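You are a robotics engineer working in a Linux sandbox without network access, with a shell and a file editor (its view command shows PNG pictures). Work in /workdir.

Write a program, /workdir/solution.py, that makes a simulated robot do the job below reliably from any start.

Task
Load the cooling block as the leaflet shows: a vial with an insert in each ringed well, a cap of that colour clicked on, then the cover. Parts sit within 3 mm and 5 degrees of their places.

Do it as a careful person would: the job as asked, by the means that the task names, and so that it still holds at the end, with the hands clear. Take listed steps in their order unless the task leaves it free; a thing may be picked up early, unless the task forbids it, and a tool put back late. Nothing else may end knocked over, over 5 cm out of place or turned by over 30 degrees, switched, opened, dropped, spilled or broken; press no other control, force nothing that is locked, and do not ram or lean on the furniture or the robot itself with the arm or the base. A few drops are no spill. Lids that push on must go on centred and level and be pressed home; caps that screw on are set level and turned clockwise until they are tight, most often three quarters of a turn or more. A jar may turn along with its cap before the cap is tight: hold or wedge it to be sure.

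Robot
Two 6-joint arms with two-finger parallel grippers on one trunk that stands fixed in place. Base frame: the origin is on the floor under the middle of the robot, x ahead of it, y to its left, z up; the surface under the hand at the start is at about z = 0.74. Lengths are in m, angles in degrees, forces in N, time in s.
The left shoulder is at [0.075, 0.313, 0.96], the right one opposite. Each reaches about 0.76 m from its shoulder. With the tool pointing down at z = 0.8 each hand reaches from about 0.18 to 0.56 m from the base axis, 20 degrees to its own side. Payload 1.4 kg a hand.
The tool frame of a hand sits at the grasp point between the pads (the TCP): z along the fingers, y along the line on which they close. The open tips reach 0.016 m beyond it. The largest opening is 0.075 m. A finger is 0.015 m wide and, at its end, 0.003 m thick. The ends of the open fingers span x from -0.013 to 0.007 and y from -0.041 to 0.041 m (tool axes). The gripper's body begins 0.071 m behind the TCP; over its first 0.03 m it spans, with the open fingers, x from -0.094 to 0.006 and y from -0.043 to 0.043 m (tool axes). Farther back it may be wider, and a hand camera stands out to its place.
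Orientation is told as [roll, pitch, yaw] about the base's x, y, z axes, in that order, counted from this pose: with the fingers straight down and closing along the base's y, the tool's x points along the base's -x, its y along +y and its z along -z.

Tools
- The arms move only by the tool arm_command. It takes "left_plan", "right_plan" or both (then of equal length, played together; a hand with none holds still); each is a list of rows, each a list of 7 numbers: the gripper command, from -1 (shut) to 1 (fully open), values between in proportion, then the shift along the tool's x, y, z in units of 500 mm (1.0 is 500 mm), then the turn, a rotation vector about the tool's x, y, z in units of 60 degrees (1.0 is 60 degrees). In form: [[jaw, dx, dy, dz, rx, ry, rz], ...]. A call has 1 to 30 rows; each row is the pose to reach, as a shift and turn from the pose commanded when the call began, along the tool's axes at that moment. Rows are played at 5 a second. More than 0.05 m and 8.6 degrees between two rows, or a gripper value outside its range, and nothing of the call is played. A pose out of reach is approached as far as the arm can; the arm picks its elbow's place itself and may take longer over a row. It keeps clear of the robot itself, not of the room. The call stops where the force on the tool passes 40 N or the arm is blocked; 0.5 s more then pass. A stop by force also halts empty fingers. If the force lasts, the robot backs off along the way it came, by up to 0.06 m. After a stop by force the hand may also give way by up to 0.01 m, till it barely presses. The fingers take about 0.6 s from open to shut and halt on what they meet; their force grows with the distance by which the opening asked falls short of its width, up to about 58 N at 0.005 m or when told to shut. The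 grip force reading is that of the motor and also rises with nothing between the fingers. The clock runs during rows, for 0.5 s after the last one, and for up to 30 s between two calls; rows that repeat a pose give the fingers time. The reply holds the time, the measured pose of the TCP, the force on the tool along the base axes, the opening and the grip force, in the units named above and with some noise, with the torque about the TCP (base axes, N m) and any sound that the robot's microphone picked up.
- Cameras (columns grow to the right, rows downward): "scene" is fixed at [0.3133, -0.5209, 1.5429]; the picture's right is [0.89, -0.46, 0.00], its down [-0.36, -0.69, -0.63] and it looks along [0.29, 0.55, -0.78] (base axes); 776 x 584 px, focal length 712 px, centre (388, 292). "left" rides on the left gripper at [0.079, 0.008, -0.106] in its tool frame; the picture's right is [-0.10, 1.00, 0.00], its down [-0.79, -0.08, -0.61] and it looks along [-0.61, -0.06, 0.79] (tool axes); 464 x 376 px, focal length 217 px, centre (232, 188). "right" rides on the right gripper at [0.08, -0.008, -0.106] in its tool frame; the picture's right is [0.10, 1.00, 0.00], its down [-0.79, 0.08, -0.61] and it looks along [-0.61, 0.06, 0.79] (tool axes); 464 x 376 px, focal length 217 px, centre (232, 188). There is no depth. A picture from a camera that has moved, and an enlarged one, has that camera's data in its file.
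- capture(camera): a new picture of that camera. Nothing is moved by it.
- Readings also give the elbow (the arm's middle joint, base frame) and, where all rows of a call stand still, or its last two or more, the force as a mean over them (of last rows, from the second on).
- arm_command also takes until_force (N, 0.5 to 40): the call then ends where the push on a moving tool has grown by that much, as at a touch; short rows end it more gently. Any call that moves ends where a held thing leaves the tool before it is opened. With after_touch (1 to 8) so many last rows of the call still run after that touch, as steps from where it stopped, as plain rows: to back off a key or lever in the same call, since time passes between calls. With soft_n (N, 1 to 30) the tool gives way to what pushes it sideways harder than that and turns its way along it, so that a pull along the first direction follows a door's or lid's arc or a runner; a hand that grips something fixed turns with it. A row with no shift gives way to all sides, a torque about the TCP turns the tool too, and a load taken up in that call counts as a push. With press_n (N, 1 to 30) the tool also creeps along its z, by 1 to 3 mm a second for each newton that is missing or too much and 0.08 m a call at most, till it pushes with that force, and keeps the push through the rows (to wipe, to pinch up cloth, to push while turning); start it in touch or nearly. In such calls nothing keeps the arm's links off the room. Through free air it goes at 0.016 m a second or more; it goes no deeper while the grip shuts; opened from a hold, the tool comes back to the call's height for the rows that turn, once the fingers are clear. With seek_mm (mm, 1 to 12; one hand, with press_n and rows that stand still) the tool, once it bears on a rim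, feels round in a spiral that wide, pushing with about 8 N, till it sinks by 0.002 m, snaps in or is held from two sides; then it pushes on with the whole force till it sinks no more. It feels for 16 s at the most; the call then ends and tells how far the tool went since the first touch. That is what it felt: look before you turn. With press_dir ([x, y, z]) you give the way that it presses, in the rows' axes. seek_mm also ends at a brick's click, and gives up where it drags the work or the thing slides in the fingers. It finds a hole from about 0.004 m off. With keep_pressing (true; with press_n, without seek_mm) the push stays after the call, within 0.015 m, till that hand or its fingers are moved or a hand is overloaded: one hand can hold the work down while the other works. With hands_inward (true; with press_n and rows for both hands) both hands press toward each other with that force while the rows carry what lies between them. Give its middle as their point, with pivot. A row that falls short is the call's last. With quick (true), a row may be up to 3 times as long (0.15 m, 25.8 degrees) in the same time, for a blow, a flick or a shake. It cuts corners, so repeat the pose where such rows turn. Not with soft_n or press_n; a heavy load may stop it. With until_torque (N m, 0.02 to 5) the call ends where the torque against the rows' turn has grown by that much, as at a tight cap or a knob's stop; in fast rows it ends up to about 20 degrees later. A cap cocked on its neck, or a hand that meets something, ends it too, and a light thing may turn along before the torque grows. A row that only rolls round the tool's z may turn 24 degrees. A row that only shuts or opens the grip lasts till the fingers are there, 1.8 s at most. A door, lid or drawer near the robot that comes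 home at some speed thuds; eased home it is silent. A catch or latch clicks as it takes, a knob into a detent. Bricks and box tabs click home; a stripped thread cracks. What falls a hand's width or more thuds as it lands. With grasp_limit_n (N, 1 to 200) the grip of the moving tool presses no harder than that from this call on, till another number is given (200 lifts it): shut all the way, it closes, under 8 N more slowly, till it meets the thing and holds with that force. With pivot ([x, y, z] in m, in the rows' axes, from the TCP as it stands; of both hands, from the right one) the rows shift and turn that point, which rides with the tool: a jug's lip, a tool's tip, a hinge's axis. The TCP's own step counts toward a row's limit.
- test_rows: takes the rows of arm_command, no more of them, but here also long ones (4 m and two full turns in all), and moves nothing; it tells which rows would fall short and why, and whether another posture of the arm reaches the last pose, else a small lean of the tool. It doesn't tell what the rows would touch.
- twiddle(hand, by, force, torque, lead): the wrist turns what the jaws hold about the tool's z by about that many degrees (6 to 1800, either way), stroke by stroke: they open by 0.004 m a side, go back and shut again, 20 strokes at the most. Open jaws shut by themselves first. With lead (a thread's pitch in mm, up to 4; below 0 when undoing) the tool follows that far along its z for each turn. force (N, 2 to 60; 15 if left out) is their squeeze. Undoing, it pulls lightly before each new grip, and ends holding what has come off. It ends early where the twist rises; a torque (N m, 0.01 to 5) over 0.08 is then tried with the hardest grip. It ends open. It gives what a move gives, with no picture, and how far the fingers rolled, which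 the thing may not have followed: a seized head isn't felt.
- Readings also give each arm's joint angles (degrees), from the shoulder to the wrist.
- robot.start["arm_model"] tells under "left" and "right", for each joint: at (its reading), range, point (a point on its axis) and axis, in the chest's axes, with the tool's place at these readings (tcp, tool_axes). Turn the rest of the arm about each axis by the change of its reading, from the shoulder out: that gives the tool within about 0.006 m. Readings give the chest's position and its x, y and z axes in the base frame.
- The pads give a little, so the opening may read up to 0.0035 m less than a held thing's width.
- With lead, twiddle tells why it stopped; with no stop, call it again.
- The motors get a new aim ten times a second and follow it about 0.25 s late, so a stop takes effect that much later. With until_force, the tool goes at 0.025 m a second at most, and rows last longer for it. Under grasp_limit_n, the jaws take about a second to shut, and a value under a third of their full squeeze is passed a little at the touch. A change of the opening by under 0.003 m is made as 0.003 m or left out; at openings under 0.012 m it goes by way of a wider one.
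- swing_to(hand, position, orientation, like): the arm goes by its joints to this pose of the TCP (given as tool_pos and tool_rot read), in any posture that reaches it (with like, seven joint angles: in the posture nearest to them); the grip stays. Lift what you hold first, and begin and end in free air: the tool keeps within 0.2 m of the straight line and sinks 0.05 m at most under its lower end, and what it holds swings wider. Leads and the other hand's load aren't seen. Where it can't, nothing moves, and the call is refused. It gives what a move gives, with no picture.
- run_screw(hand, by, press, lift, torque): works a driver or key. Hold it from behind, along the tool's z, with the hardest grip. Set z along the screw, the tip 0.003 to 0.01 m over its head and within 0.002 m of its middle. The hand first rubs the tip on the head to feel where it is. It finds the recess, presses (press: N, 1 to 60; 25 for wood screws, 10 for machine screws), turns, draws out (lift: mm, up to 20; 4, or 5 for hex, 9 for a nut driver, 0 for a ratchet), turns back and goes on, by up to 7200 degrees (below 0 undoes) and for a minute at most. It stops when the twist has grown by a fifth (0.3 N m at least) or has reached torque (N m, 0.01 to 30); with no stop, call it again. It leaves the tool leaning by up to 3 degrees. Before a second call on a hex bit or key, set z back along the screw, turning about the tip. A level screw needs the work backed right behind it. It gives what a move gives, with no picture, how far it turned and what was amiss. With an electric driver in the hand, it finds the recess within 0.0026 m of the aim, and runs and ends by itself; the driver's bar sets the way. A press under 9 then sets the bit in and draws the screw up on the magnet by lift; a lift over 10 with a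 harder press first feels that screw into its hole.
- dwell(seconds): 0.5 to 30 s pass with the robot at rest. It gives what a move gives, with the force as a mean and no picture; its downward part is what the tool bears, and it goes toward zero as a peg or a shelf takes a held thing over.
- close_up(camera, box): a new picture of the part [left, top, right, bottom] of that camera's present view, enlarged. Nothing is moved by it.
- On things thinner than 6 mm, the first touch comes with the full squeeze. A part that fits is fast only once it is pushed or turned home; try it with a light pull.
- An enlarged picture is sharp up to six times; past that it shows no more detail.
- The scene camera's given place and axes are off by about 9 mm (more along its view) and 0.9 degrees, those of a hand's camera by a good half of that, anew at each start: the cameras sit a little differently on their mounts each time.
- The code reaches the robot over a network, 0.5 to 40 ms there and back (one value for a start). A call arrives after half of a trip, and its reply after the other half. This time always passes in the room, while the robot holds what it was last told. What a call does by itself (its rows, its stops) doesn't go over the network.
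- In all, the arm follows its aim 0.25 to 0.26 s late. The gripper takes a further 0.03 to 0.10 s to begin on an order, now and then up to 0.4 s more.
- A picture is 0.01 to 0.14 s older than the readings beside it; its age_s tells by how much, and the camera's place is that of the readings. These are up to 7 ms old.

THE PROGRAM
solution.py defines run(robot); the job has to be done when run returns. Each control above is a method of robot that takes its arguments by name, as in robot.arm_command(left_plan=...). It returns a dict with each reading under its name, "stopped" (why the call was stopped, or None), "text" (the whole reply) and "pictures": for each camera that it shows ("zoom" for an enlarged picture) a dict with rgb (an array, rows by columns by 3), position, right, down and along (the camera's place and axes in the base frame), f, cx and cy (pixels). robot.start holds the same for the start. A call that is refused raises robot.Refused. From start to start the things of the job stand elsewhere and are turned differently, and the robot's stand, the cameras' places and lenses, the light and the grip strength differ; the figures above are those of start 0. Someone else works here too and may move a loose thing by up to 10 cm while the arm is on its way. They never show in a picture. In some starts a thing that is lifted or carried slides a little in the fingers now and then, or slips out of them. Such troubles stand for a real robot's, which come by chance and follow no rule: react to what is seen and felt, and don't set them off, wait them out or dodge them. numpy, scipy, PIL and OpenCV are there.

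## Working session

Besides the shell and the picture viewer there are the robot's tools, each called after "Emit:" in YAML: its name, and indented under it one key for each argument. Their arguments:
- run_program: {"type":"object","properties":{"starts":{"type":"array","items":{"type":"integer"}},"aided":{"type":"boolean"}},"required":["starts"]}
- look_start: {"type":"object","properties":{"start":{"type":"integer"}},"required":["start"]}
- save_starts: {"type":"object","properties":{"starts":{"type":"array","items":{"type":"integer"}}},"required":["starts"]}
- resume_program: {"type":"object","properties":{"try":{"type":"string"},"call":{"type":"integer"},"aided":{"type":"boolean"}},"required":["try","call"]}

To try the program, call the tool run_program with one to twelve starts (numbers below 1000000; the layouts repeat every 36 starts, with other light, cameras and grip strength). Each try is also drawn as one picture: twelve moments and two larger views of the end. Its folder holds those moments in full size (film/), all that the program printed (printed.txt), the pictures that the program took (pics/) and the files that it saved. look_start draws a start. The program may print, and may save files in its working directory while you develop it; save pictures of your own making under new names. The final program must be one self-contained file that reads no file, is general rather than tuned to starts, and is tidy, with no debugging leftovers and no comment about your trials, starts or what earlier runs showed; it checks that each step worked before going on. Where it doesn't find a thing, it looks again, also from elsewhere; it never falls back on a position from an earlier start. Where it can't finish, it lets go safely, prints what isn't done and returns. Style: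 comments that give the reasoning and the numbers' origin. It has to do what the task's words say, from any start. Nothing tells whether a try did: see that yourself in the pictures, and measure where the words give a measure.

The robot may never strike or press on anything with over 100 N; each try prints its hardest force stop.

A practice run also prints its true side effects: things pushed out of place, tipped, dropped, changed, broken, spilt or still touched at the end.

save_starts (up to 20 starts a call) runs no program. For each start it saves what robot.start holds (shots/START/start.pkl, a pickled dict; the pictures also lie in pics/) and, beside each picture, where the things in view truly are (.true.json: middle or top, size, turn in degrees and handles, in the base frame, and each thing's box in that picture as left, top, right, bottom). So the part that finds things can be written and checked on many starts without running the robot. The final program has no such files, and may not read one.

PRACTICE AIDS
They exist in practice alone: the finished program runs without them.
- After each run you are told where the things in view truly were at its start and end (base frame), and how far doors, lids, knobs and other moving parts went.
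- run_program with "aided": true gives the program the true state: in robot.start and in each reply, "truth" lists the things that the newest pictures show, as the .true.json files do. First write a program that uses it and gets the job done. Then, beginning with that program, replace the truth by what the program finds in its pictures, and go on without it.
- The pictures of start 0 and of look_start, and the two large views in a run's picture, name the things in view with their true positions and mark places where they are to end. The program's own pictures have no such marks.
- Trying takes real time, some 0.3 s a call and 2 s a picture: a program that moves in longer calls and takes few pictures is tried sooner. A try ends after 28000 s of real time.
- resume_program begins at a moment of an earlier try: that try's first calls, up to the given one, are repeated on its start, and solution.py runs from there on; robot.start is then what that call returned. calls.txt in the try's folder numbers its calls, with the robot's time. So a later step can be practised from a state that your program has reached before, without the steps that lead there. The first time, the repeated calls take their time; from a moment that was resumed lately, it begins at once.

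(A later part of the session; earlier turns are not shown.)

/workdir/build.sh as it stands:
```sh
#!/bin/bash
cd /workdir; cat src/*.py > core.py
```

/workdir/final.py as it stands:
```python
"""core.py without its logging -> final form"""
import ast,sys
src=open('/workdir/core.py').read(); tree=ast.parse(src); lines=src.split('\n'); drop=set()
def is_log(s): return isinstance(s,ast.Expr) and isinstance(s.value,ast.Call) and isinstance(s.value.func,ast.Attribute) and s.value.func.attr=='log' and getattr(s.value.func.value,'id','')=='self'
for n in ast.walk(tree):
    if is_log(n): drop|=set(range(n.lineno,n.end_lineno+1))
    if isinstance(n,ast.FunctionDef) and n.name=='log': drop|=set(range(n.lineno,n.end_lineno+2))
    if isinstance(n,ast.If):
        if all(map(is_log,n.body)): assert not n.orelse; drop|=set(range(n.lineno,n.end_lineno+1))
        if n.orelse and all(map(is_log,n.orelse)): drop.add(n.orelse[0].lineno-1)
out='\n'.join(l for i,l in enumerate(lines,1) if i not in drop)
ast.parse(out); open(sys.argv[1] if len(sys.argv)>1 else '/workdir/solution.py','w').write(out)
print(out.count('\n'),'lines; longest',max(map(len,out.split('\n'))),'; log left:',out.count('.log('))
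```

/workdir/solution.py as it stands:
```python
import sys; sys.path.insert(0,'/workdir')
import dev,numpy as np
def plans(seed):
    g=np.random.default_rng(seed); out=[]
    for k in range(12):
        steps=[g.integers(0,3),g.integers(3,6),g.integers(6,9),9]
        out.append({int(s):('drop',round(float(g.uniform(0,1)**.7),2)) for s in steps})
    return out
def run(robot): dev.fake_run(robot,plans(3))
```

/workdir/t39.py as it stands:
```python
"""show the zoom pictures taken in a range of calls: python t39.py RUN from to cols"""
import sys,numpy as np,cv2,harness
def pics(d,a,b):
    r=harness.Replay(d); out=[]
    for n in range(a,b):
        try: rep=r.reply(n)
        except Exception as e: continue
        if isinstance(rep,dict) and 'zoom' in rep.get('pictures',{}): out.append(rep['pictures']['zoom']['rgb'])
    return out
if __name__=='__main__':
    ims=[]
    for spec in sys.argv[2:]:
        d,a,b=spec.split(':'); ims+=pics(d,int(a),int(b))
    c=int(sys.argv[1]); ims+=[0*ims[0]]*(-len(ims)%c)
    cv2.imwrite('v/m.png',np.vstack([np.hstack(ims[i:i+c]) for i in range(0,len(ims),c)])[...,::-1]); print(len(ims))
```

Emit:
run_program:
  starts: [301,302,303,304,305,306,307,308]
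  aided: true

```text
start 301: the program ran to its end; ended at 706 s after 525 calls; force stops 0; side effects: none; picture: runs/038_start301/film.png
truly, at the start (base frame, m): amber vial middle [0.546, 0.157, 0.77], turned 169.0 degrees; vial insert middle [0.482, 0.138, 0.768], turned -87.0 degrees; amber vial middle [0.528, 0.095, 0.77], turned -87.0 degrees; vial insert middle [0.484, 0.093, 0.768], turned -87.0 degrees; amber vial middle [0.455, 0.024, 0.77], turned -33.0 degrees; vial insert middle [0.487, 0.048, 0.768], turned -87.0 degrees; clear block cover middle [0.456, -0.289, 0.783], turned -116.0 degrees; red snap cap middle [0.457, 0.059, 0.752], turned 119.0 degrees; yellow snap cap middle [0.442, 0.136, 0.752], turned -87.0 degrees; green snap cap middle [0.549, 0.125, 0.752], turned -95.0 degrees; vial cooling block middle [0.49, -0.11, 0.753], turned -90.0 degrees; cover board middle [0.462, -0.322, 0.744], turned -86.0 degrees; vial board middle [0.492, 0.093, 0.752], turned -87.0 degrees; vial set leaflet middle [0.718, -0.14, 0.873], turned -96.0 degrees
truly, at the end (base frame, m): amber vial middle [0.46, -0.06, 0.77], turned 144.0 degrees; vial insert middle [0.46, -0.061, 0.771], turned -109.0 degrees; amber vial middle [0.46, -0.141, 0.77], turned -108.0 degrees; vial insert middle [0.5, -0.1, 0.771], turned -93.0 degrees; amber vial middle [0.5, -0.1, 0.77], turned -38.0 degrees; vial insert middle [0.46, -0.141, 0.771], turned -64.0 degrees; clear block cover middle [0.489, -0.111, 0.783], turned -90.0 degrees; red snap cap middle [0.46, -0.06, 0.79], turned 81.0 degrees; yellow snap cap middle [0.5, -0.1, 0.79], turned -105.0 degrees; green snap cap middle [0.46, -0.141, 0.79], turned -144.0 degrees; cover board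 middle [0.462, -0.322, 0.744], turned -86.0 degrees; yellow duster middle [0.608, 0.296, 0.757], its own corners [[0.501, 0.366, 0.741], [0.505, 0.263, 0.741], [0.697, 0.287, 0.741], [0.648, 0.405, 0.741]], 33% lying open; vial cooling block middle [0.49, -0.11, 0.753], turned -90.0 degrees; vial board middle [0.492, 0.092, 0.752], turned -87.0 degrees; vial set leaflet middle [0.718, -0.14, 0.873], turned -96.0 degrees
fakes 3 {1: ('drop', 0.78), 3: ('drop', 0.42), 7: ('drop', 0.01), 9: ('drop', 0.98)}
the vial in the green well: FAKE: the held thing left the tool
the insert in the yellow well: FAKE: the held thing left the tool
the green cap: FAKE: the held thing left the tool
the cover: FAKE: the held thing left the tool
done 521 425

start 302: the program ran to its end; ended at 915 s after 635 calls; force stops 0; side effects: none; picture: runs/038_start302/film.png
truly, at the start (base frame, m): amber vial middle [0.541, 0.195, 0.77], turned -96.0 degrees; vial insert middle [0.497, 0.199, 0.768], turned -96.0 degrees; amber vial middle [0.536, 0.15, 0.77], turned -96.0 degrees; vial insert middle [0.492, 0.154, 0.768], turned -96.0 degrees; amber vial middle [0.532, 0.105, 0.77], turned -96.0 degrees; vial insert middle [0.488, 0.11, 0.768], turned -96.0 degrees; clear block cover middle [0.456, -0.318, 0.783], turned 34.0 degrees; red snap cap middle [0.456, 0.095, 0.752], turned -49.0 degrees; yellow snap cap middle [0.457, 0.203, 0.752], turned -96.0 degrees; green snap cap middle [0.465, 0.159, 0.752], turned 50.0 degrees; vial cooling block middle [0.49, -0.06, 0.753], turned -90.0 degrees; cover board middle [0.49, -0.267, 0.744], turned -95.0 degrees; vial board middle [0.5, 0.154, 0.752], turned -96.0 degrees; vial set leaflet middle [0.752, -0.121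, 0.873], turned -88.0 degrees
truly, at the end (base frame, m): amber vial middle [0.46, -0.09, 0.77], turned -124.0 degrees; vial insert middle [0.461, -0.01, 0.771], turned -97.0 degrees; amber vial middle [0.46, -0.01, 0.77], turned 36.0 degrees; vial insert middle [0.5, -0.05, 0.771], turned -109.0 degrees; amber vial middle [0.5, -0.05, 0.77], turned -108.0 degrees; vial insert middle [0.459, -0.09, 0.771], turned -135.0 degrees; clear block cover middle [0.489, -0.061, 0.783], turned 90.0 degrees; red snap cap middle [0.46, -0.01, 0.79], turned -78.0 degrees; yellow snap cap middle [0.5, -0.05, 0.79], turned 130.0 degrees; green snap cap middle [0.46, -0.09, 0.79], turned 5.0 degrees; cover board middle [0.49, -0.267, 0.744], turned -95.0 degrees; vial board middle [0.501, 0.155, 0.752], turned -96.0 degrees; yellow duster middle [0.608, 0.346, 0.757], its own corners [[0.501, 0.416, 0.741], [0.505, 0.313, 0.741], [0.697, 0.337, 0.741], [0.648, 0.455, 0.741]], 33% lying open; vial cooling block middle [0.49, -0.06, 0.753], turned -90.0 degrees
fakes 0 {2: ('drop', 0.86), 3: ('drop', 0.68), 6: ('drop', 0.19), 9: ('drop', 0.56)}
the vial in the red well: FAKE: the held thing left the tool
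the insert in the yellow well: FAKE: the held thing left the tool
the yellow cap: FAKE: the held thing left the tool
the cover: FAKE: the held thing left the tool
done 631 526

start 303: the program ran to its end; ended at 804 s after 600 calls; force stops 0; side effects: none; picture: runs/038_start303/film.png
truly, at the start (base frame, m): amber vial middle [0.542, 0.183, 0.77], turned -92.0 degrees; vial insert middle [0.499, 0.185, 0.768], turned -92.0 degrees; amber vial middle [0.541, 0.138, 0.77], turned -92.0 degrees; vial insert middle [0.497, 0.14, 0.768], turned -92.0 degrees; amber vial middle [0.539, 0.093, 0.77], turned -92.0 degrees; vial insert middle [0.495, 0.095, 0.768], turned -92.0 degrees; clear block cover middle [0.49, -0.362, 0.781], turned 97.0 degrees; red snap cap middle [0.455, 0.096, 0.752], turned -92.0 degrees; yellow snap cap middle [0.459, 0.186, 0.752], turned -92.0 degrees; green snap cap middle [0.457, 0.141, 0.752], turned -92.0 degrees; vial cooling block middle [0.49, -0.06, 0.753], turned -90.0 degrees; cover board middle [0.484, -0.28, 0.744], turned -114.0 degrees; vial board middle [0.505, 0.139, 0.752], turned -92.0 degrees; yellow duster middle [0.608, 0.346, 0.757], its own corners [[0.501, 0.416, 0.741], [0.505, 0.313, 0.741], [0.697, 0.337, 0.741], [0.648, 0.455, 0.741]], 33% lying open
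truly, at the end (base frame, m): amber vial middle [0.46, -0.09, 0.77], turned -115.0 degrees; amber vial middle [0.5, -0.05, 0.77], turned -118.0 degrees; vial insert middle [0.5, -0.05, 0.771], turned -103.0 degrees; amber vial middle [0.46, -0.01, 0.77], turned 38.0 degrees; vial insert middle [0.459, -0.09, 0.771], turned -108.0 degrees; clear block cover middle [0.489, -0.06, 0.783], turned 90.0 degrees; red snap cap middle [0.46, -0.01, 0.79], turned -103.0 degrees; yellow snap cap middle [0.5, -0.05, 0.79], turned -96.0 degrees; green snap cap middle [0.46, -0.09, 0.79], turned -112.0 degrees; cover board middle [0.484, -0.28, 0.744], turned -114.0 degrees; vial board middle [0.506, 0.139, 0.752], turned -92.0 degrees; yellow duster middle [0.608, 0.346, 0.757], its own corners [[0.501, 0.416, 0.741], [0.505, 0.313, 0.741], [0.697, 0.337, 0.741], [0.648, 0.455, 0.741]], 33% lying open; vial cooling block middle [0.49, -0.06, 0.753], turned -90.0 degrees
fakes 7 {0: ('drop', 0.88), 4: ('drop', 0.75), 6: ('drop', 0.77), 9: ('drop', 0.87)}
the vial in the yellow well: FAKE: the held thing left the tool
the insert in the green well: FAKE: the held thing left the tool
the yellow cap: FAKE: the held thing left the tool
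the cover: FAKE: the held thing left the tool
done 596 495

start 304: the program ran to its end; ended at 1109 s after 885 calls; force stops 0; side effects: none; picture: runs/038_start304/film.png
truly, at the start (base frame, m): amber vial middle [0.574, 0.161, 0.77], turned -97.0 degrees; vial insert middle [0.531, 0.166, 0.768], turned -97.0 degrees; amber vial middle [0.569, 0.116, 0.77], turned -97.0 degrees; vial insert middle [0.525, 0.121, 0.768], turned -97.0 degrees; amber vial middle [0.564, 0.071, 0.77], turned -97.0 degrees; vial insert middle [0.52, 0.076, 0.768], turned -97.0 degrees; clear block cover middle [0.522, -0.257, 0.783], turned -33.0 degrees; red snap cap middle [0.48, 0.081, 0.752], turned -97.0 degrees; yellow snap cap middle [0.505, 0.169, 0.752], turned 174.0 degrees; green snap cap middle [0.485, 0.126, 0.752], turned -97.0 degrees; vial cooling block middle [0.54, -0.06, 0.753], turned -90.0 degrees; cover board middle [0.489, -0.266, 0.744], turned -71.0 degrees; vial board middle [0.533, 0.12, 0.752], turned -97.0 degrees
truly, at the end (base frame, m): amber vial middle [0.51, -0.091, 0.77], turned -120.0 degrees; vial insert middle [0.55, -0.05, 0.771], turned -104.0 degrees; amber vial middle [0.55, -0.05, 0.77], turned -107.0 degrees; vial insert middle [0.51, -0.09, 0.771], turned -129.0 degrees; amber vial middle [0.51, -0.011, 0.77], turned -86.0 degrees; vial insert middle [0.51, -0.01, 0.771], turned -134.0 degrees; clear block cover middle [0.522, -0.257, 0.783], turned -33.0 degrees; red snap cap middle [0.48, 0.081, 0.752], turned -97.0 degrees; yellow snap cap middle [0.524, 0.017, 0.749], turned 177.0 degrees; green snap cap middle [0.486, 0.126, 0.752], turned -97.0 degrees; cover board middle [0.489, -0.266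, 0.744], turned -71.0 degrees; vial board middle [0.533, 0.12, 0.752], turned -97.0 degrees; yellow duster middle [0.658, 0.346, 0.757], its own corners [[0.551, 0.416, 0.741], [0.555, 0.313, 0.741], [0.747, 0.337, 0.741], [0.698, 0.455, 0.741]], 33% lying open; vial cooling block middle [0.54, -0.06, 0.753], turned -90.0 degrees
fakes 4 {2: ('drop', 0.92), 3: ('drop', 0.69), 6: ('drop', 0.59), 9: ('drop', 0.84)}
the vial in the red well: it isn't where it was
the vial in the red well: FAKE: the held thing left the tool
the insert in the yellow well: FAKE: the held thing left the tool
the yellow cap: FAKE: the held thing left the tool
the yellow cap: there is no way to take it
the yellow cap: there is no way to take it
the yellow cap: no yellow cap was found
the yellow cap: there is no way to take it
the yellow cap: there is no way to take it
the yellow cap: it isn't where it was
the yellow cap: it isn't where it was
the yellow cap: no yellow cap was found
the yellow cap: there is no way to take it
the yellow cap: there is no way to take it
the yellow cap: no yellow cap was found
Traceback (most recent call last):
  File "/workdir/dev.py", line 43, in run
    dump(job,r,k); job.log('#### step',k,step[0],round(time.time()-t0)); job.complete(*step)
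                                                                         ~~~~~~~~~~~~^^^^^^^
  File "/workdir/dev.py", line 111, in comp
    return complete(self,name,kind,colour)
  File "/workdir/core.py", line 2365, in complete
    raise Trouble(f"{attempt + 1} attempts failed")
core.Trouble: 12 attempts failed

start 305: the program ran to its end; ended at 984 s after 673 calls; force stops 0; side effects: none; picture: runs/038_start305/film.png
truly, at the start (base frame, m): amber vial middle [0.546, 0.277, 0.77], turned -96.0 degrees; vial insert middle [0.502, 0.282, 0.768], turned -96.0 degrees; amber vial middle [0.541, 0.232, 0.77], turned -96.0 degrees; vial insert middle [0.497, 0.237, 0.768], turned -96.0 degrees; amber vial middle [0.561, 0.2, 0.77], turned 76.0 degrees; vial insert middle [0.492, 0.192, 0.768], turned -96.0 degrees; clear block cover middle [0.49, -0.209, 0.783], turned -76.0 degrees; red snap cap middle [0.452, 0.197, 0.752], turned -96.0 degrees; yellow snap cap middle [0.462, 0.286, 0.752], turned -96.0 degrees; green snap cap middle [0.457, 0.241, 0.752], turned -96.0 degrees; vial cooling block middle [0.49, 0.04, 0.753], turned -90.0 degrees; cover board middle [0.465, -0.154, 0.744], turned -113.0 degrees; vial board middle [0.505, 0.236, 0.752], turned -96.0 degrees; yellow duster middle [0.608, 0.446, 0.757], its own corners [[0.501, 0.516, 0.741], [0.505, 0.413, 0.741], [0.697, 0.437, 0.741], [0.648, 0.555, 0.741]], 33% lying open
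truly, at the end (base frame, m): amber vial middle [0.5, 0.05, 0.77], turned -121.0 degrees; amber vial middle [0.46, 0.09, 0.77], turned 75.0 degrees; amber vial middle [0.46, 0.01, 0.77], turned 70.0 degrees; vial insert middle [0.5, 0.05, 0.771], turned -108.0 degrees; clear block cover middle [0.491, 0.04, 0.783], turned -90.0 degrees; red snap cap middle [0.46, 0.09, 0.79], turned -102.0 degrees; yellow snap cap middle [0.5, 0.05, 0.79], turned -123.0 degrees; green snap cap middle [0.46, 0.01, 0.79], turned -90.0 degrees; vial board middle [0.505, 0.236, 0.752], turned -96.0 degrees; cover board middle [0.465, -0.154, 0.744], turned -113.0 degrees; yellow duster middle [0.608, 0.446, 0.757], its own corners [[0.501, 0.516, 0.741], [0.505, 0.413, 0.741], [0.697, 0.437, 0.741], [0.648, 0.555, 0.741]], 33% lying open; vial cooling block middle [0.49, 0.04, 0.753], turned -90.0 degrees; vial set leaflet middle [0.731, -0.078, 0.873], turned -87.0 degrees
fakes 1 {0: ('drop', 0.28), 4: ('drop', 0.81), 7: ('drop', 0.22), 9: ('drop', 0.52)}
the vial in the yellow well: FAKE: the held thing left the tool
the insert in the green well: FAKE: the held thing left the tool
the green cap: FAKE: the held thing left the tool
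the cover: FAKE: the held thing left the tool
done 669 601

start 306: the program ran to its end; ended at 949 s after 655 calls; force stops 0; side effects: none; picture: runs/038_start306/film.png
truly, at the start (base frame, m): amber vial middle [0.573, 0.182, 0.77], turned -90.0 degrees; vial insert middle [0.529, 0.182, 0.768], turned -90.0 degrees; amber vial middle [0.573, 0.137, 0.77], turned -90.0 degrees; vial insert middle [0.529, 0.137, 0.768], turned -90.0 degrees; amber vial middle [0.573, 0.092, 0.77], turned -90.0 degrees; vial insert middle [0.529, 0.092, 0.768], turned -90.0 degrees; clear block cover middle [0.516, -0.246, 0.783], turned -170.0 degrees; red snap cap middle [0.484, 0.07, 0.752], turned 65.0 degrees; yellow snap cap middle [0.489, 0.182, 0.752], turned -90.0 degrees; green snap cap middle [0.491, 0.145, 0.752], turned 86.0 degrees; vial board middle [0.537, 0.137, 0.752], turned -90.0 degrees; vial cooling block middle [0.54, -0.06, 0.753], turned -90.0 degrees; yellow duster middle [0.658, 0.346, 0.757], its own corners [[0.551, 0.416, 0.741], [0.554, 0.314, 0.741], [0.747, 0.337, 0.741], [0.698, 0.455, 0.741]], 33% lying open; cover board middle [0.553, -0.233, 0.744], turned -90.0 degrees
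truly, at the end (base frame, m): amber vial middle [0.51, -0.09, 0.77], turned -108.0 degrees; vial insert middle [0.511, -0.09, 0.771], turned -108.0 degrees; amber vial middle [0.55, -0.05, 0.77], turned -108.0 degrees; vial insert middle [0.55, -0.05, 0.771], turned -115.0 degrees; amber vial middle [0.51, -0.01, 0.77], turned -91.0 degrees; clear block cover middle [0.539, -0.061, 0.783], turned -90.0 degrees; red snap cap middle [0.51, -0.01, 0.79], turned 69.0 degrees; yellow snap cap middle [0.55, -0.05, 0.79], turned -146.0 degrees; green snap cap middle [0.51, -0.09, 0.79], turned 69.0 degrees; cover board middle [0.554, -0.233, 0.744], turned -90.0 degrees; vial board middle [0.536, 0.135, 0.752], turned -90.0 degrees; yellow duster middle [0.658, 0.346, 0.757], its own corners [[0.551, 0.416, 0.741], [0.554, 0.314, 0.741], [0.747, 0.337, 0.741], [0.698, 0.455, 0.741]], 33% lying open; vial cooling block middle [0.54, -0.06, 0.753], turned -90.0 degrees
fakes 5 {0: ('drop', 0.78), 4: ('drop', 0.5), 6: ('drop', 0.19), 9: ('drop', 0.75)}
the vial in the yellow well: FAKE: the held thing left the tool
the insert in the green well: FAKE: the held thing left the tool
the yellow cap: FAKE: the held thing left the tool
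the cover: FAKE: the held thing left the tool
done 651 561

start 307: the program ran to its end; ended at 1686 s after 962 calls; force stops 0; side effects: none; picture: runs/038_start307/film.png
truly, at the start (base frame, m): amber vial middle [0.576, 0.185, 0.77], turned -90.0 degrees; vial insert middle [0.532, 0.185, 0.768], turned -90.0 degrees; amber vial middle [0.576, 0.14, 0.77], turned -90.0 degrees; vial insert middle [0.532, 0.14, 0.768], turned -90.0 degrees; amber vial middle [0.563, 0.049, 0.747], turned -8.0 degrees; vial insert middle [0.532, 0.095, 0.768], turned -90.0 degrees; clear block cover middle [0.535, -0.324, 0.781], turned -87.0 degrees; red snap cap middle [0.492, 0.095, 0.752], turned -90.0 degrees; yellow snap cap middle [0.502, 0.189, 0.752], turned 127.0 degrees; green snap cap middle [0.502, 0.155, 0.752], turned -173.0 degrees; vial cooling block middle [0.54, -0.06, 0.753], turned -90.0 degrees; cover board middle [0.482, -0.28, 0.744], turned -86.0 degrees; vial board middle [0.54, 0.14, 0.752], turned -90.0 degrees
truly, at the end (base frame, m): amber vial middle [0.51, -0.09, 0.77], turned -126.0 degrees; vial insert middle [0.55, -0.049, 0.771], turned -106.0 degrees; amber vial middle [0.55, -0.05, 0.77], turned -108.0 degrees; vial insert middle [0.51, -0.01, 0.771], turned -33.0 degrees; amber vial middle [0.51, -0.01, 0.77], turned 57.0 degrees; vial insert middle [0.51, -0.09, 0.771], turned -106.0 degrees; clear block cover middle [0.37, -0.118, 0.776], turned -85.0 degrees; red snap cap middle [0.51, -0.01, 0.79], turned -163.0 degrees; yellow snap cap middle [0.55, -0.05, 0.79], turned 108.0 degrees; green snap cap middle [0.51, -0.09, 0.79], turned 155.0 degrees; cover board middle [0.482, -0.28, 0.744], turned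 -86.0 degrees; vial board middle [0.54, 0.14, 0.752], turned -90.0 degrees; yellow duster middle [0.658, 0.346, 0.757], its own corners [[0.551, 0.416, 0.741], [0.555, 0.313, 0.741], [0.747, 0.337, 0.741], [0.698, 0.455, 0.741]], 33% lying open; vial cooling block middle [0.54, -0.06, 0.753], turned -90.0 degrees
fakes 6 {1: ('drop', 0.72), 5: ('drop', 0.43), 8: ('drop', 0.81), 9: ('drop', 0.8)}
the vial in the green well: FAKE: the held thing left the tool
the insert in the red well: FAKE: the held thing left the tool
the red cap: FAKE: the held thing left the tool
the cover: FAKE: the held thing left the tool
the cover: no cover was found
the cover: no cover was found
the cover: no cover was found
Traceback (most recent call last):
  File "/workdir/dev.py", line 43, in run
    dump(job,r,k); job.log('#### step',k,step[0],round(time.time()-t0)); job.complete(*step)
                                                                         ~~~~~~~~~~~~^^^^^^^
  File "/workdir/dev.py", line 111, in comp
    return complete(self,name,kind,colour)
  File "/workdir/core.py", line 2365, in complete
    raise Trouble(f"{attempt + 1} attempts failed")
core.Trouble: 4 attempts failed

start 308: the program ran to its end; ended at 968 s after 721 calls; force stops 0; side effects: none; picture: runs/038_start308/film.png
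truly, at the start (base frame, m): amber vial middle [0.576, 0.172, 0.77], turned -92.0 degrees; vial insert middle [0.532, 0.173, 0.768], turned -92.0 degrees; amber vial middle [0.575, 0.127, 0.77], turned -92.0 degrees; vial insert middle [0.531, 0.128, 0.768], turned -92.0 degrees; amber vial middle [0.574, 0.082, 0.77], turned -92.0 degrees; vial insert middle [0.53, 0.083, 0.768], turned -92.0 degrees; clear block cover middle [0.491, -0.248, 0.783], turned -103.0 degrees; red snap cap middle [0.49, 0.084, 0.752], turned -92.0 degrees; yellow snap cap middle [0.492, 0.174, 0.752], turned -92.0 degrees; green snap cap middle [0.491, 0.129, 0.752], turned -92.0 degrees; vial cooling block middle [0.54, -0.06, 0.753], turned -90.0 degrees; cover board middle [0.497, -0.261, 0.744], turned -76.0 degrees; vial board middle [0.539, 0.128, 0.752], turned -92.0 degrees
truly, at the end (base frame, m): amber vial middle [0.51, -0.01, 0.77], turned -101.0 degrees; amber vial middle [0.51, -0.09, 0.77], turned -108.0 degrees; amber vial middle [0.55, -0.05, 0.77], turned -108.0 degrees; vial insert middle [0.513, -0.047, 0.766], turned -106.0 degrees; clear block cover middle [0.491, -0.248, 0.783], turned -103.0 degrees; red snap cap middle [0.491, 0.084, 0.752], turned -92.0 degrees; yellow snap cap middle [0.493, 0.174, 0.752], turned -91.0 degrees; green snap cap middle [0.492, 0.129, 0.752], turned -91.0 degrees; cover board middle [0.497, -0.261, 0.744], turned -76.0 degrees; vial board middle [0.54, 0.128, 0.752], turned -91.0 degrees; yellow duster middle [0.658, 0.346, 0.757], its own corners [[0.551, 0.416, 0.741], [0.555, 0.313, 0.741], [0.747, 0.337, 0.741], [0.698, 0.455, 0.741]], 33% lying open; vial cooling block middle [0.54, -0.06, 0.753], turned -90.0 degrees
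fakes 2 {2: ('drop', 0.69), 4: ('drop', 0.81), 7: ('drop', 0.97), 9: ('drop', 0.41)}
the vial in the red well: FAKE: the held thing left the tool
the insert in the green well: FAKE: the held thing left the tool
the insert in the red well: it isn't where it was
the insert in the red well: it isn't where it was
the insert in the red well: it isn't where it was
the insert in the red well: no insert was found
the insert in the red well: it isn't where it was
the insert in the red well: there is no way to take it
the insert in the red well: the jaws didn't close on it
the insert in the red well: the jaws didn't close on it
the insert in the red well: it isn't where it was
the insert in the red well: there is no way to take it
the insert in the red well: there is no way to take it
the insert in the red well: there is no way to take it
Traceback (most recent call last):
  File "/workdir/dev.py", line 43, in run
    dump(job,r,k); job.log('#### step',k,step[0],round(time.time()-t0)); job.complete(*step)
                                                                         ~~~~~~~~~~~~^^^^^^^
  File "/workdir/dev.py", line 111, in comp
    return complete(self,name,kind,colour)
  File "/workdir/core.py", line 2365, in complete
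    raise Trouble(f"{attempt + 1} attempts failed")
core.Trouble: 12 attempts failed
```

```bash
cd /workdir && cat src/h_cover.py; grep -A22 "step 9" runs/038_start307/log.txt | cut -c1-160; cat t44.py
```

```text
# ---------------------------------------------------------------- the cover

KNOB = Kind("knob", "black", [(0, 8.8), (18, 8.8)])
COVER = Kind("cover", None, [(0, 8.8), (71, 8.8)], grip_height=62.5, force=30, depth=18)  # the hand meets only the knob


class Cover(Part):
    """The clear cover, with x along its length."""

    HALF, HEIGHT, WALL = np.array([68, 47]) * MM, 53 * MM, 3 * MM
    looks = None

    def __init__(self, T, bench):
        super().__init__(COVER, T, bench)

    def corners(self, inset=0.0):
        return np.c_[(self.HALF - inset) * [[1, -1], [1, 1], [-1, 1], [-1, -1]], np.zeros(4)]

    def hull(self):
        return np.r_[self.corners(), self.corners() + self.HEIGHT * UP]

    def squared(self, foot):
        yaw = bearing(self.T[:3, 0])
        return pose(turn(UP * (yaw + wrap(bearing(self.bench.block[:3, 0]) - yaw, np.pi))), foot)

    def knob(self, T=None):
        return Part(KNOB, (self.T if T is None else T) @ pose(np.eye(3), self.HEIGHT * UP), self.bench)

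    def outline(self, T, view):
        """The walls' outer and inner edges both show; with the outer ones alone it could be fitted a wall off."""
        eye, edges = apply(inverse(T), view.eye), []
        for inset in (0, self.WALL):
            top, corners = (self.HEIGHT - inset) * UP, self.corners(inset)
            for start, end in zip(corners, np.roll(corners, -1, axis=0)):
                out = unit(np.cross(end - start, UP))
                edges.append((start + top, end + top, out + UP))
                if not inset:
                    edges.append((start, start + top, start))
                if inset or (eye - start) @ out > 0:
                    edges.append((start, end, out - UP))
        knob = self.knob(T)
        return tuple(np.r_[a, b[::2]] for a, b in zip(straight_edges(T, edges, 3 * MM), knob.outline(knob.T, view)))

    def prism(self):
        return Prism(self.T[:3, 3], bearing(self.T[:3, 0]), self.HALF + 3 * MM, apply(self.T, self.hull())[:, 2].max())

    def fit_from(self, T, views, spread):
        """One fit from T. It is turned about its knob, whose place is known best."""
        freedom = motions(np.eye(3), spread[:3], spread[3:])
        return fit_outline(self, T, views, freedom, self.knob(T).middle, 2 * spread[0] + 0.1 * spread[3:].max())

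    def fit(self, views, loose=1.0, height=1.5 * MM):
        """The best of several fits from round about, since its many parallel edges mislead a single one."""
        spread = np.r_[1.5 * MM * loose, 1.5 * MM * loose, height, [1.2 * DEG * loose] * 3]
        best = self.fit_from(self.T, views, spread)
        for k, x in enumerate(np.random.default_rng(0).normal(size=(12, 6))):
            start = nudged(self.T, x * spread, self.knob().middle) if k < 8 else nudged(best.T, 0.4 * x * spread)
            best = max(best, self.fit_from(start, views, 0.7 * spread), key=lambda fit: fit.evidence)
        return best

    def fit_held(self, views, tool):
        fit = self.fit(views, 0.8)
        return fit if fit.share > 0.6 else max(fit, self.fit(views, 2.5, 4 * MM), key=lambda fit: fit.evidence)


def dark_spots(views, middle, half, bench):
    """Places at the height of middle that the views show as dark spots of a knob's size, the darkest first."""
    dark = []
    for view in views:
        image, places = view.from_above(middle, half, 1.0 * MM)
        grey = cv2.GaussianBlur(image.max(2), (0, 0), 1)
        around = cv2.morphologyEx(grey, cv2.MORPH_CLOSE, cv2.getStructuringElement(cv2.MORPH_ELLIPSE, (27, 27)))
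        uv = view.project(places)
        telling = view.shows(uv) * (1.0 - sample(bench.dark_things(view), uv))
        spot = cv2.GaussianBlur(telling * (1 - (grey + 10.0) / (around + 10.0)), (0, 0), 3.5)
        dark.append(np.where(view.shows(uv), spot / (cv2.GaussianBlur(telling, (0, 0), 3.5) + 0.05), np.nan))
    # Against the dark mat, one of the views may hardly show it.
    seen = (~np.isnan(dark)).sum(0)
    dark = (np.nansum(dark, 0) + np.fmin.reduce(dark)) / (seen + 1)
    dark = np.where(seen >= min(len(views), 2), dark, 0) * bench.worth_searching(places)
    if COVER not in bench.astray:
        dark *= bench.block_prisms()[0].beside(places) > 30 * MM
    peaks = (dark == ndimage.maximum_filter(dark, 25)) & (dark > 0.15)
    return places[peaks][np.argsort(-dark[peaks])][:3]


def find_knobs(views, middle, half, bench):
    """Likely knobs near middle. That of a cover that has fallen on something may stand at any height and tilt."""
    def knobs(height):
        spots = dark_spots(views, flat(middle) + (TABLE_Z + height * MM) * UP, half, bench)
        return [Part(KNOB, pose(np.eye(3), spot - KNOB.length / 2 * UP), bench) for spot in spots]

    if COVER not in bench.astray:
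        return knobs(69)
    fits = []
    for knob in sum(map(knobs, (62, 70, 78, 86, 94, 102)), []):
        for loose in (1, 0.4):
            freedom = loose * motions(np.eye(3), [2.5 * MM, 2.5 * MM, 4 * MM], [12 * DEG, 12 * DEG, 0])
            fit = fit_outline(knob, knob.T, views, freedom, knob.middle, 6 * MM * loose)
            knob.T = fit.T
        fits.append((fit.evidence, knob))
    return [knob for _, knob in sorted(fits, key=lambda fit: -fit[0])[:3]]


def find_cover(views, middle, half, bench):
    """The cover near middle; or None. It is turned round each likely knob till its edges fit."""
    cover, spread = Cover(np.eye(4), bench), np.r_[[1.5 * MM] * 3, 2.5 * DEG, 2.5 * DEG, 4 * DEG]
    freedom = motions(np.eye(3), [2.5 * MM, 2.5 * MM, 0], [2 * DEG, 2 * DEG, 0])
    for knob in find_knobs(views, middle, half, bench):
        for view in views:  # one at a time, as the cameras' places disagree by some millimetres
            knob_fit = fit_outline(knob, knob.T, [view], freedom, knob.middle, 6 * MM)
            frame = axis_frame(knob.axis, knob_fit.T[:3, 3])
            starts = [frame @ pose(turn(UP * yaw * DEG), -Cover.HEIGHT * UP) for yaw in range(0, 180, 12)]
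            cover.T = max((cover.fit_from(T, [view], spread) for T in starts), key=lambda fit: fit.evidence).T
            fit = cover.fit([view], 1.5)
            # Among the block's many edges, up to two thirds of either outline find one by chance.
            if fit.share + 0.4 * knob_fit.share > 0.97 and fit.agree.sum() > 200:
                return Cover(fit.T, bench)
    return None
[638] #### step 9 the cover 628
[638] FAKE ('drop', 0.8)
[638] == pick cover az 17.2 lean 28.0 0.0276 [ 1.  0. 13.] gap 99.4 cost 0.778
[641] look cover False 0.819 [558] [ -1.34  -3.2   -0.86 -10.12   0.87  -8.47]
[643] look cover False 0.846 [564] [-0.06  1.4  -0.3   0.63  0.08  3.08]
[645] at grasp [-0.81  0.49 -0.25 -0.3   3.23  2.19]
[646] grip 17.3
[653] way in: az 14.3 lean 31.8
[658] TROUBLE the cover FAKE: the held thing left the tool
[667] placed [0.14 0.  ] [106 106] [ 1.46 -2.92 -0.16  2.02  0.72  0.  ]
[679] cover [ 0.54 -0.11  0.74] None
[688] cover [ 0.55 -0.26  0.74] None
[697] cover [ 0.48 -0.19  0.74] None
[706] cover [ 0.48 -0.34  0.74] None
[715] cover [ 0.58 -0.08  0.74] None
[724] cover [ 0.59 -0.36  0.74] None
[733] cover [ 0.35 -0.2   0.74] None
[744] cover [0.37 0.02 0.74] None
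[753] cover [ 0.35 -0.42  0.74] None
[756] cover [0.55 0.11 0.74] None
[756] TROUBLE the cover no cover was found
[768] placed [0.12 0.01] [106 106] [-0.31 -2.67  0.13 -6.58 -0.52  0.  ]
[779] cover [ 0.54 -0.11  0.74] None
"""re-run a cover survey offline: RUN CK first last x y"""
from t43 import *
d,ck,a,b,x,y=sys.argv[1:7]; job,r=rp.load(d,int(ck))
vs=views_from(job,r,int(a),int(b),job.right)[-3:]; job.views_of=lambda *a:vs; job.bench.astray.add(COVER)
for p in job.loose(COVER): job.bench.parts.remove(p)
fk,cf=core.find_knobs,Cover.fit; K=[]; C=[]
def fk2(*a):
    o=fk(*a); K.extend(o); print([(k.middle,k.axis) for k in o]); return o
def cf2(s,*a):
    o=cf(s,*a); print(o.T[:3,3],o.T[:3,2],o.share,o.visible); C.append((o.share,Cover(o.T,s.bench))); return o
core.find_knobs,Cover.fit=fk2,cf2
t=time.time(); job.survey_for_cover(np.array([float(x),float(y),TABLE_Z])); print(time.time()-t,job.loose(COVER))
cv2.imwrite('v/m.png',show(vs,[max(C,key=lambda c:c[0])[1]])[...,::-1])
```

```bash
cd /workdir && python t44.py runs/038_start307 9 715 733 0.35 -0.2; python t39.py 3 runs/038_start307:724:733 runs/038_start307:734:744 runs/038_start307:688:697
```

```text
[(array([ 0.478, -0.156,  0.799]), array([-0.242, -0.359,  0.902])), (array([ 0.474, -0.158,  0.804]), array([ 0.035, -0.388,  0.921])), (array([ 0.435, -0.137,  0.807]), array([-0.396,  0.184,  0.9  ]))]
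[ 0.49  -0.141  0.742] [-0.157 -0.262  0.952] 0.6155778894472361 [398]
[ 0.49  -0.141  0.742] [-0.2   -0.251  0.947] 0.6218274111675127 [394]
[ 0.494 -0.132  0.737] [-0.238 -0.288  0.927] 0.5804480651731161 [491]
[ 0.472 -0.137  0.75 ] [ 0.135 -0.361  0.923] 0.5746268656716418 [402]
[ 0.485 -0.131  0.746] [-0.096 -0.422  0.901] 0.6222826086956522 [368]
[ 0.472 -0.121  0.754] [ 0.066 -0.409  0.91 ] 0.6257309941520468 [342]
[ 0.465 -0.146  0.751] [-0.495  0.112  0.862] 0.6604166666666667 [480]
[ 0.463 -0.146  0.754] [-0.45   0.131  0.883] 0.6619718309859155 [355]
[ 0.464 -0.147  0.754] [-0.537  0.169  0.827] 0.6984126984126984 [504]
13.485275506973267 []
9
```

View /workdir/v/m.png

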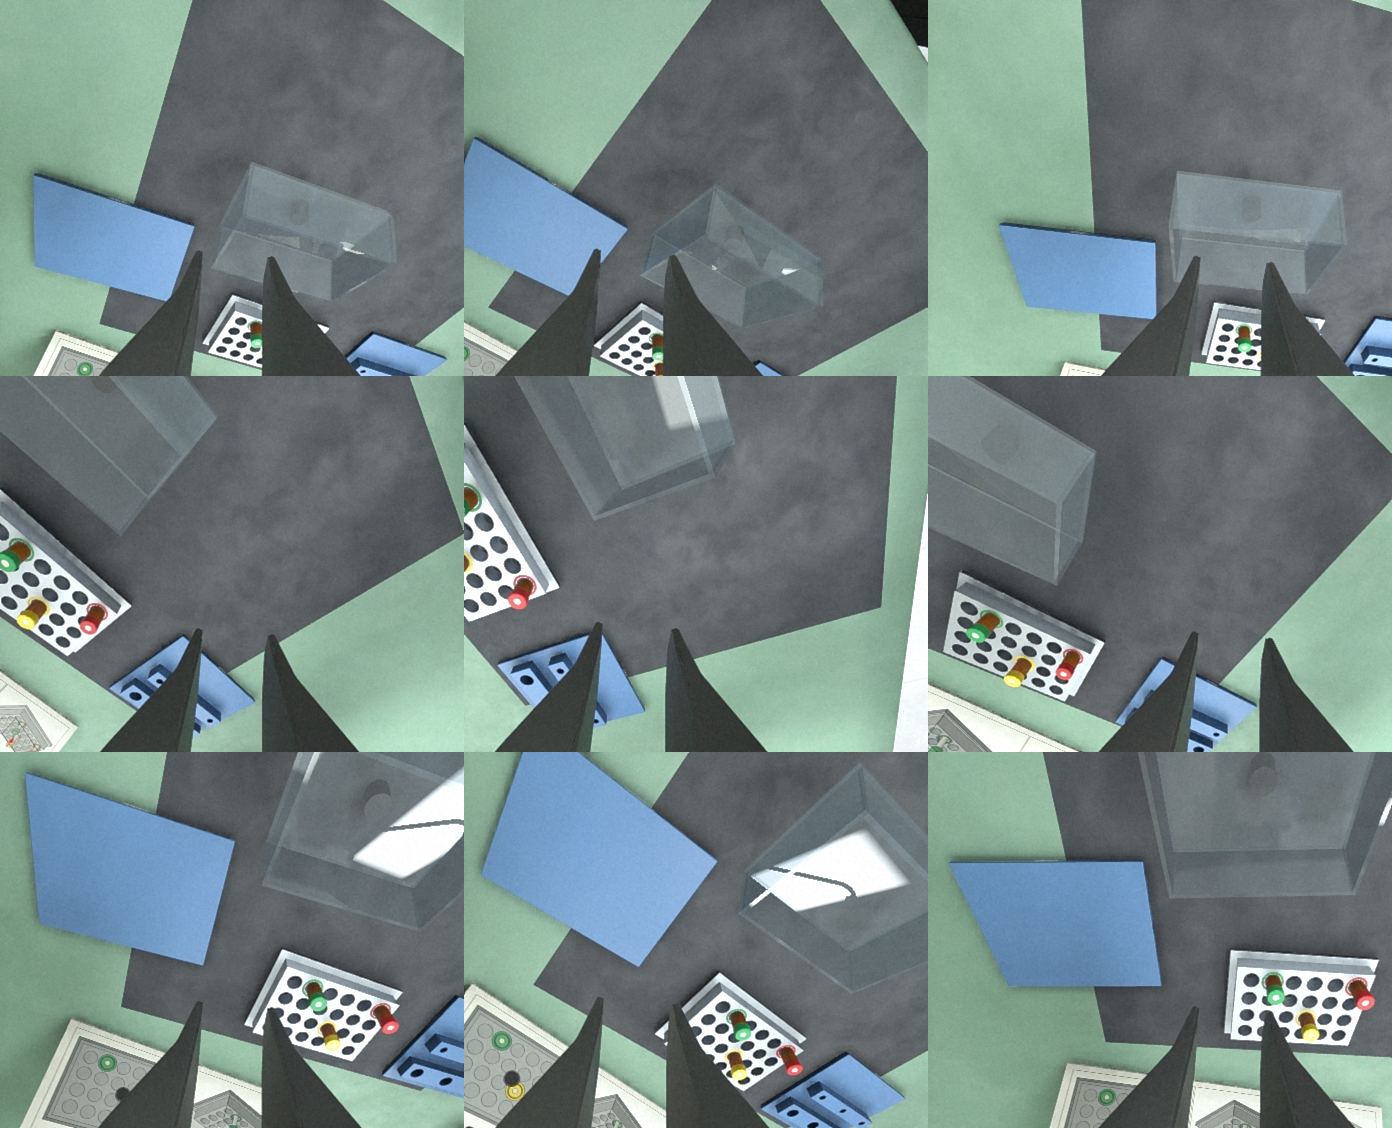

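```bash
cd /workdir && ./build.sh && python final.py && python unused.py solution.py; awk 'length>120' solution.py | wc -l; grep -n "self.log\|import \|open(" solution.py; wc -l solution.py; sed -n 1,60p solution.py; cp solution.py solution_safe2.py
```

```text
2391 lines; longest 120 ; log left: 0
unused def run
unused in outline {'view'}
unused in fit_held {'tool'}
undefined set()
0
18:import copy
19:import itertools
21:import cv2
22:import numpy as np
23:from scipy import ndimage
24:from scipy.spatial.transform import Rotation
2391 solution.py
"""Loads the cooling block: a vial with an insert in each ringed well, the caps clicked on, then the cover.

The parts have well under a millimetre of play, while the arms' readings miss the truth by up to two
centimetres. So everything is measured in the hands' pictures, against things of known shape:

1. The block's grid of wells tells where a camera truly is. Each arm looks at it from several stances,
   and a model of its errors is fitted to these sightings.
2. The loose parts are found by colour and outline, and are found again from close by before each grasp.
   A part that lies badly for its place is first stood up, or turned, on the free mat.
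3. While one hand puts a part in, the other watches from the side. The part and its place are fitted in
   both pictures, and the hand is corrected till the part shows inside the rim.
4. Each step ends with a look at the result. After a mishap the part is searched for and taken again.

Lengths are in metres and angles in radians; poses are 4 x 4 matrices in the base frame. A fit's share is
the part of a shape's visible outline that lies on edges in the picture: about 0.9 for the thing itself,
and up to about 0.5 by chance.
"""
import copy
import itertools

import cv2
import numpy as np
from scipy import ndimage
from scipy.spatial.transform import Rotation

MM = 0.001
DEG = np.pi / 180
UP = np.array([0.0, 0.0, 1.0])


class Trouble(Exception):
    """A step did not work; the text says which."""


# ---------------------------------------------------------------- geometry

def unit(v):
    return v / np.linalg.norm(v, axis=-1, keepdims=True)


def norm(v):
    return float(np.linalg.norm(v))


def turn(rotvec):
    return cv2.Rodrigues(np.asarray(rotvec, float))[0]


def rotvec(R):
    return Rotation.from_matrix(R).as_rotvec()


def pose(R, p):
    T = np.eye(4)
    T[:3, :3], T[:3, 3] = R, p
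    return T


def inverse(T):
    return pose(T[:3, :3].T, -T[:3, :3].T @ T[:3, 3])
```

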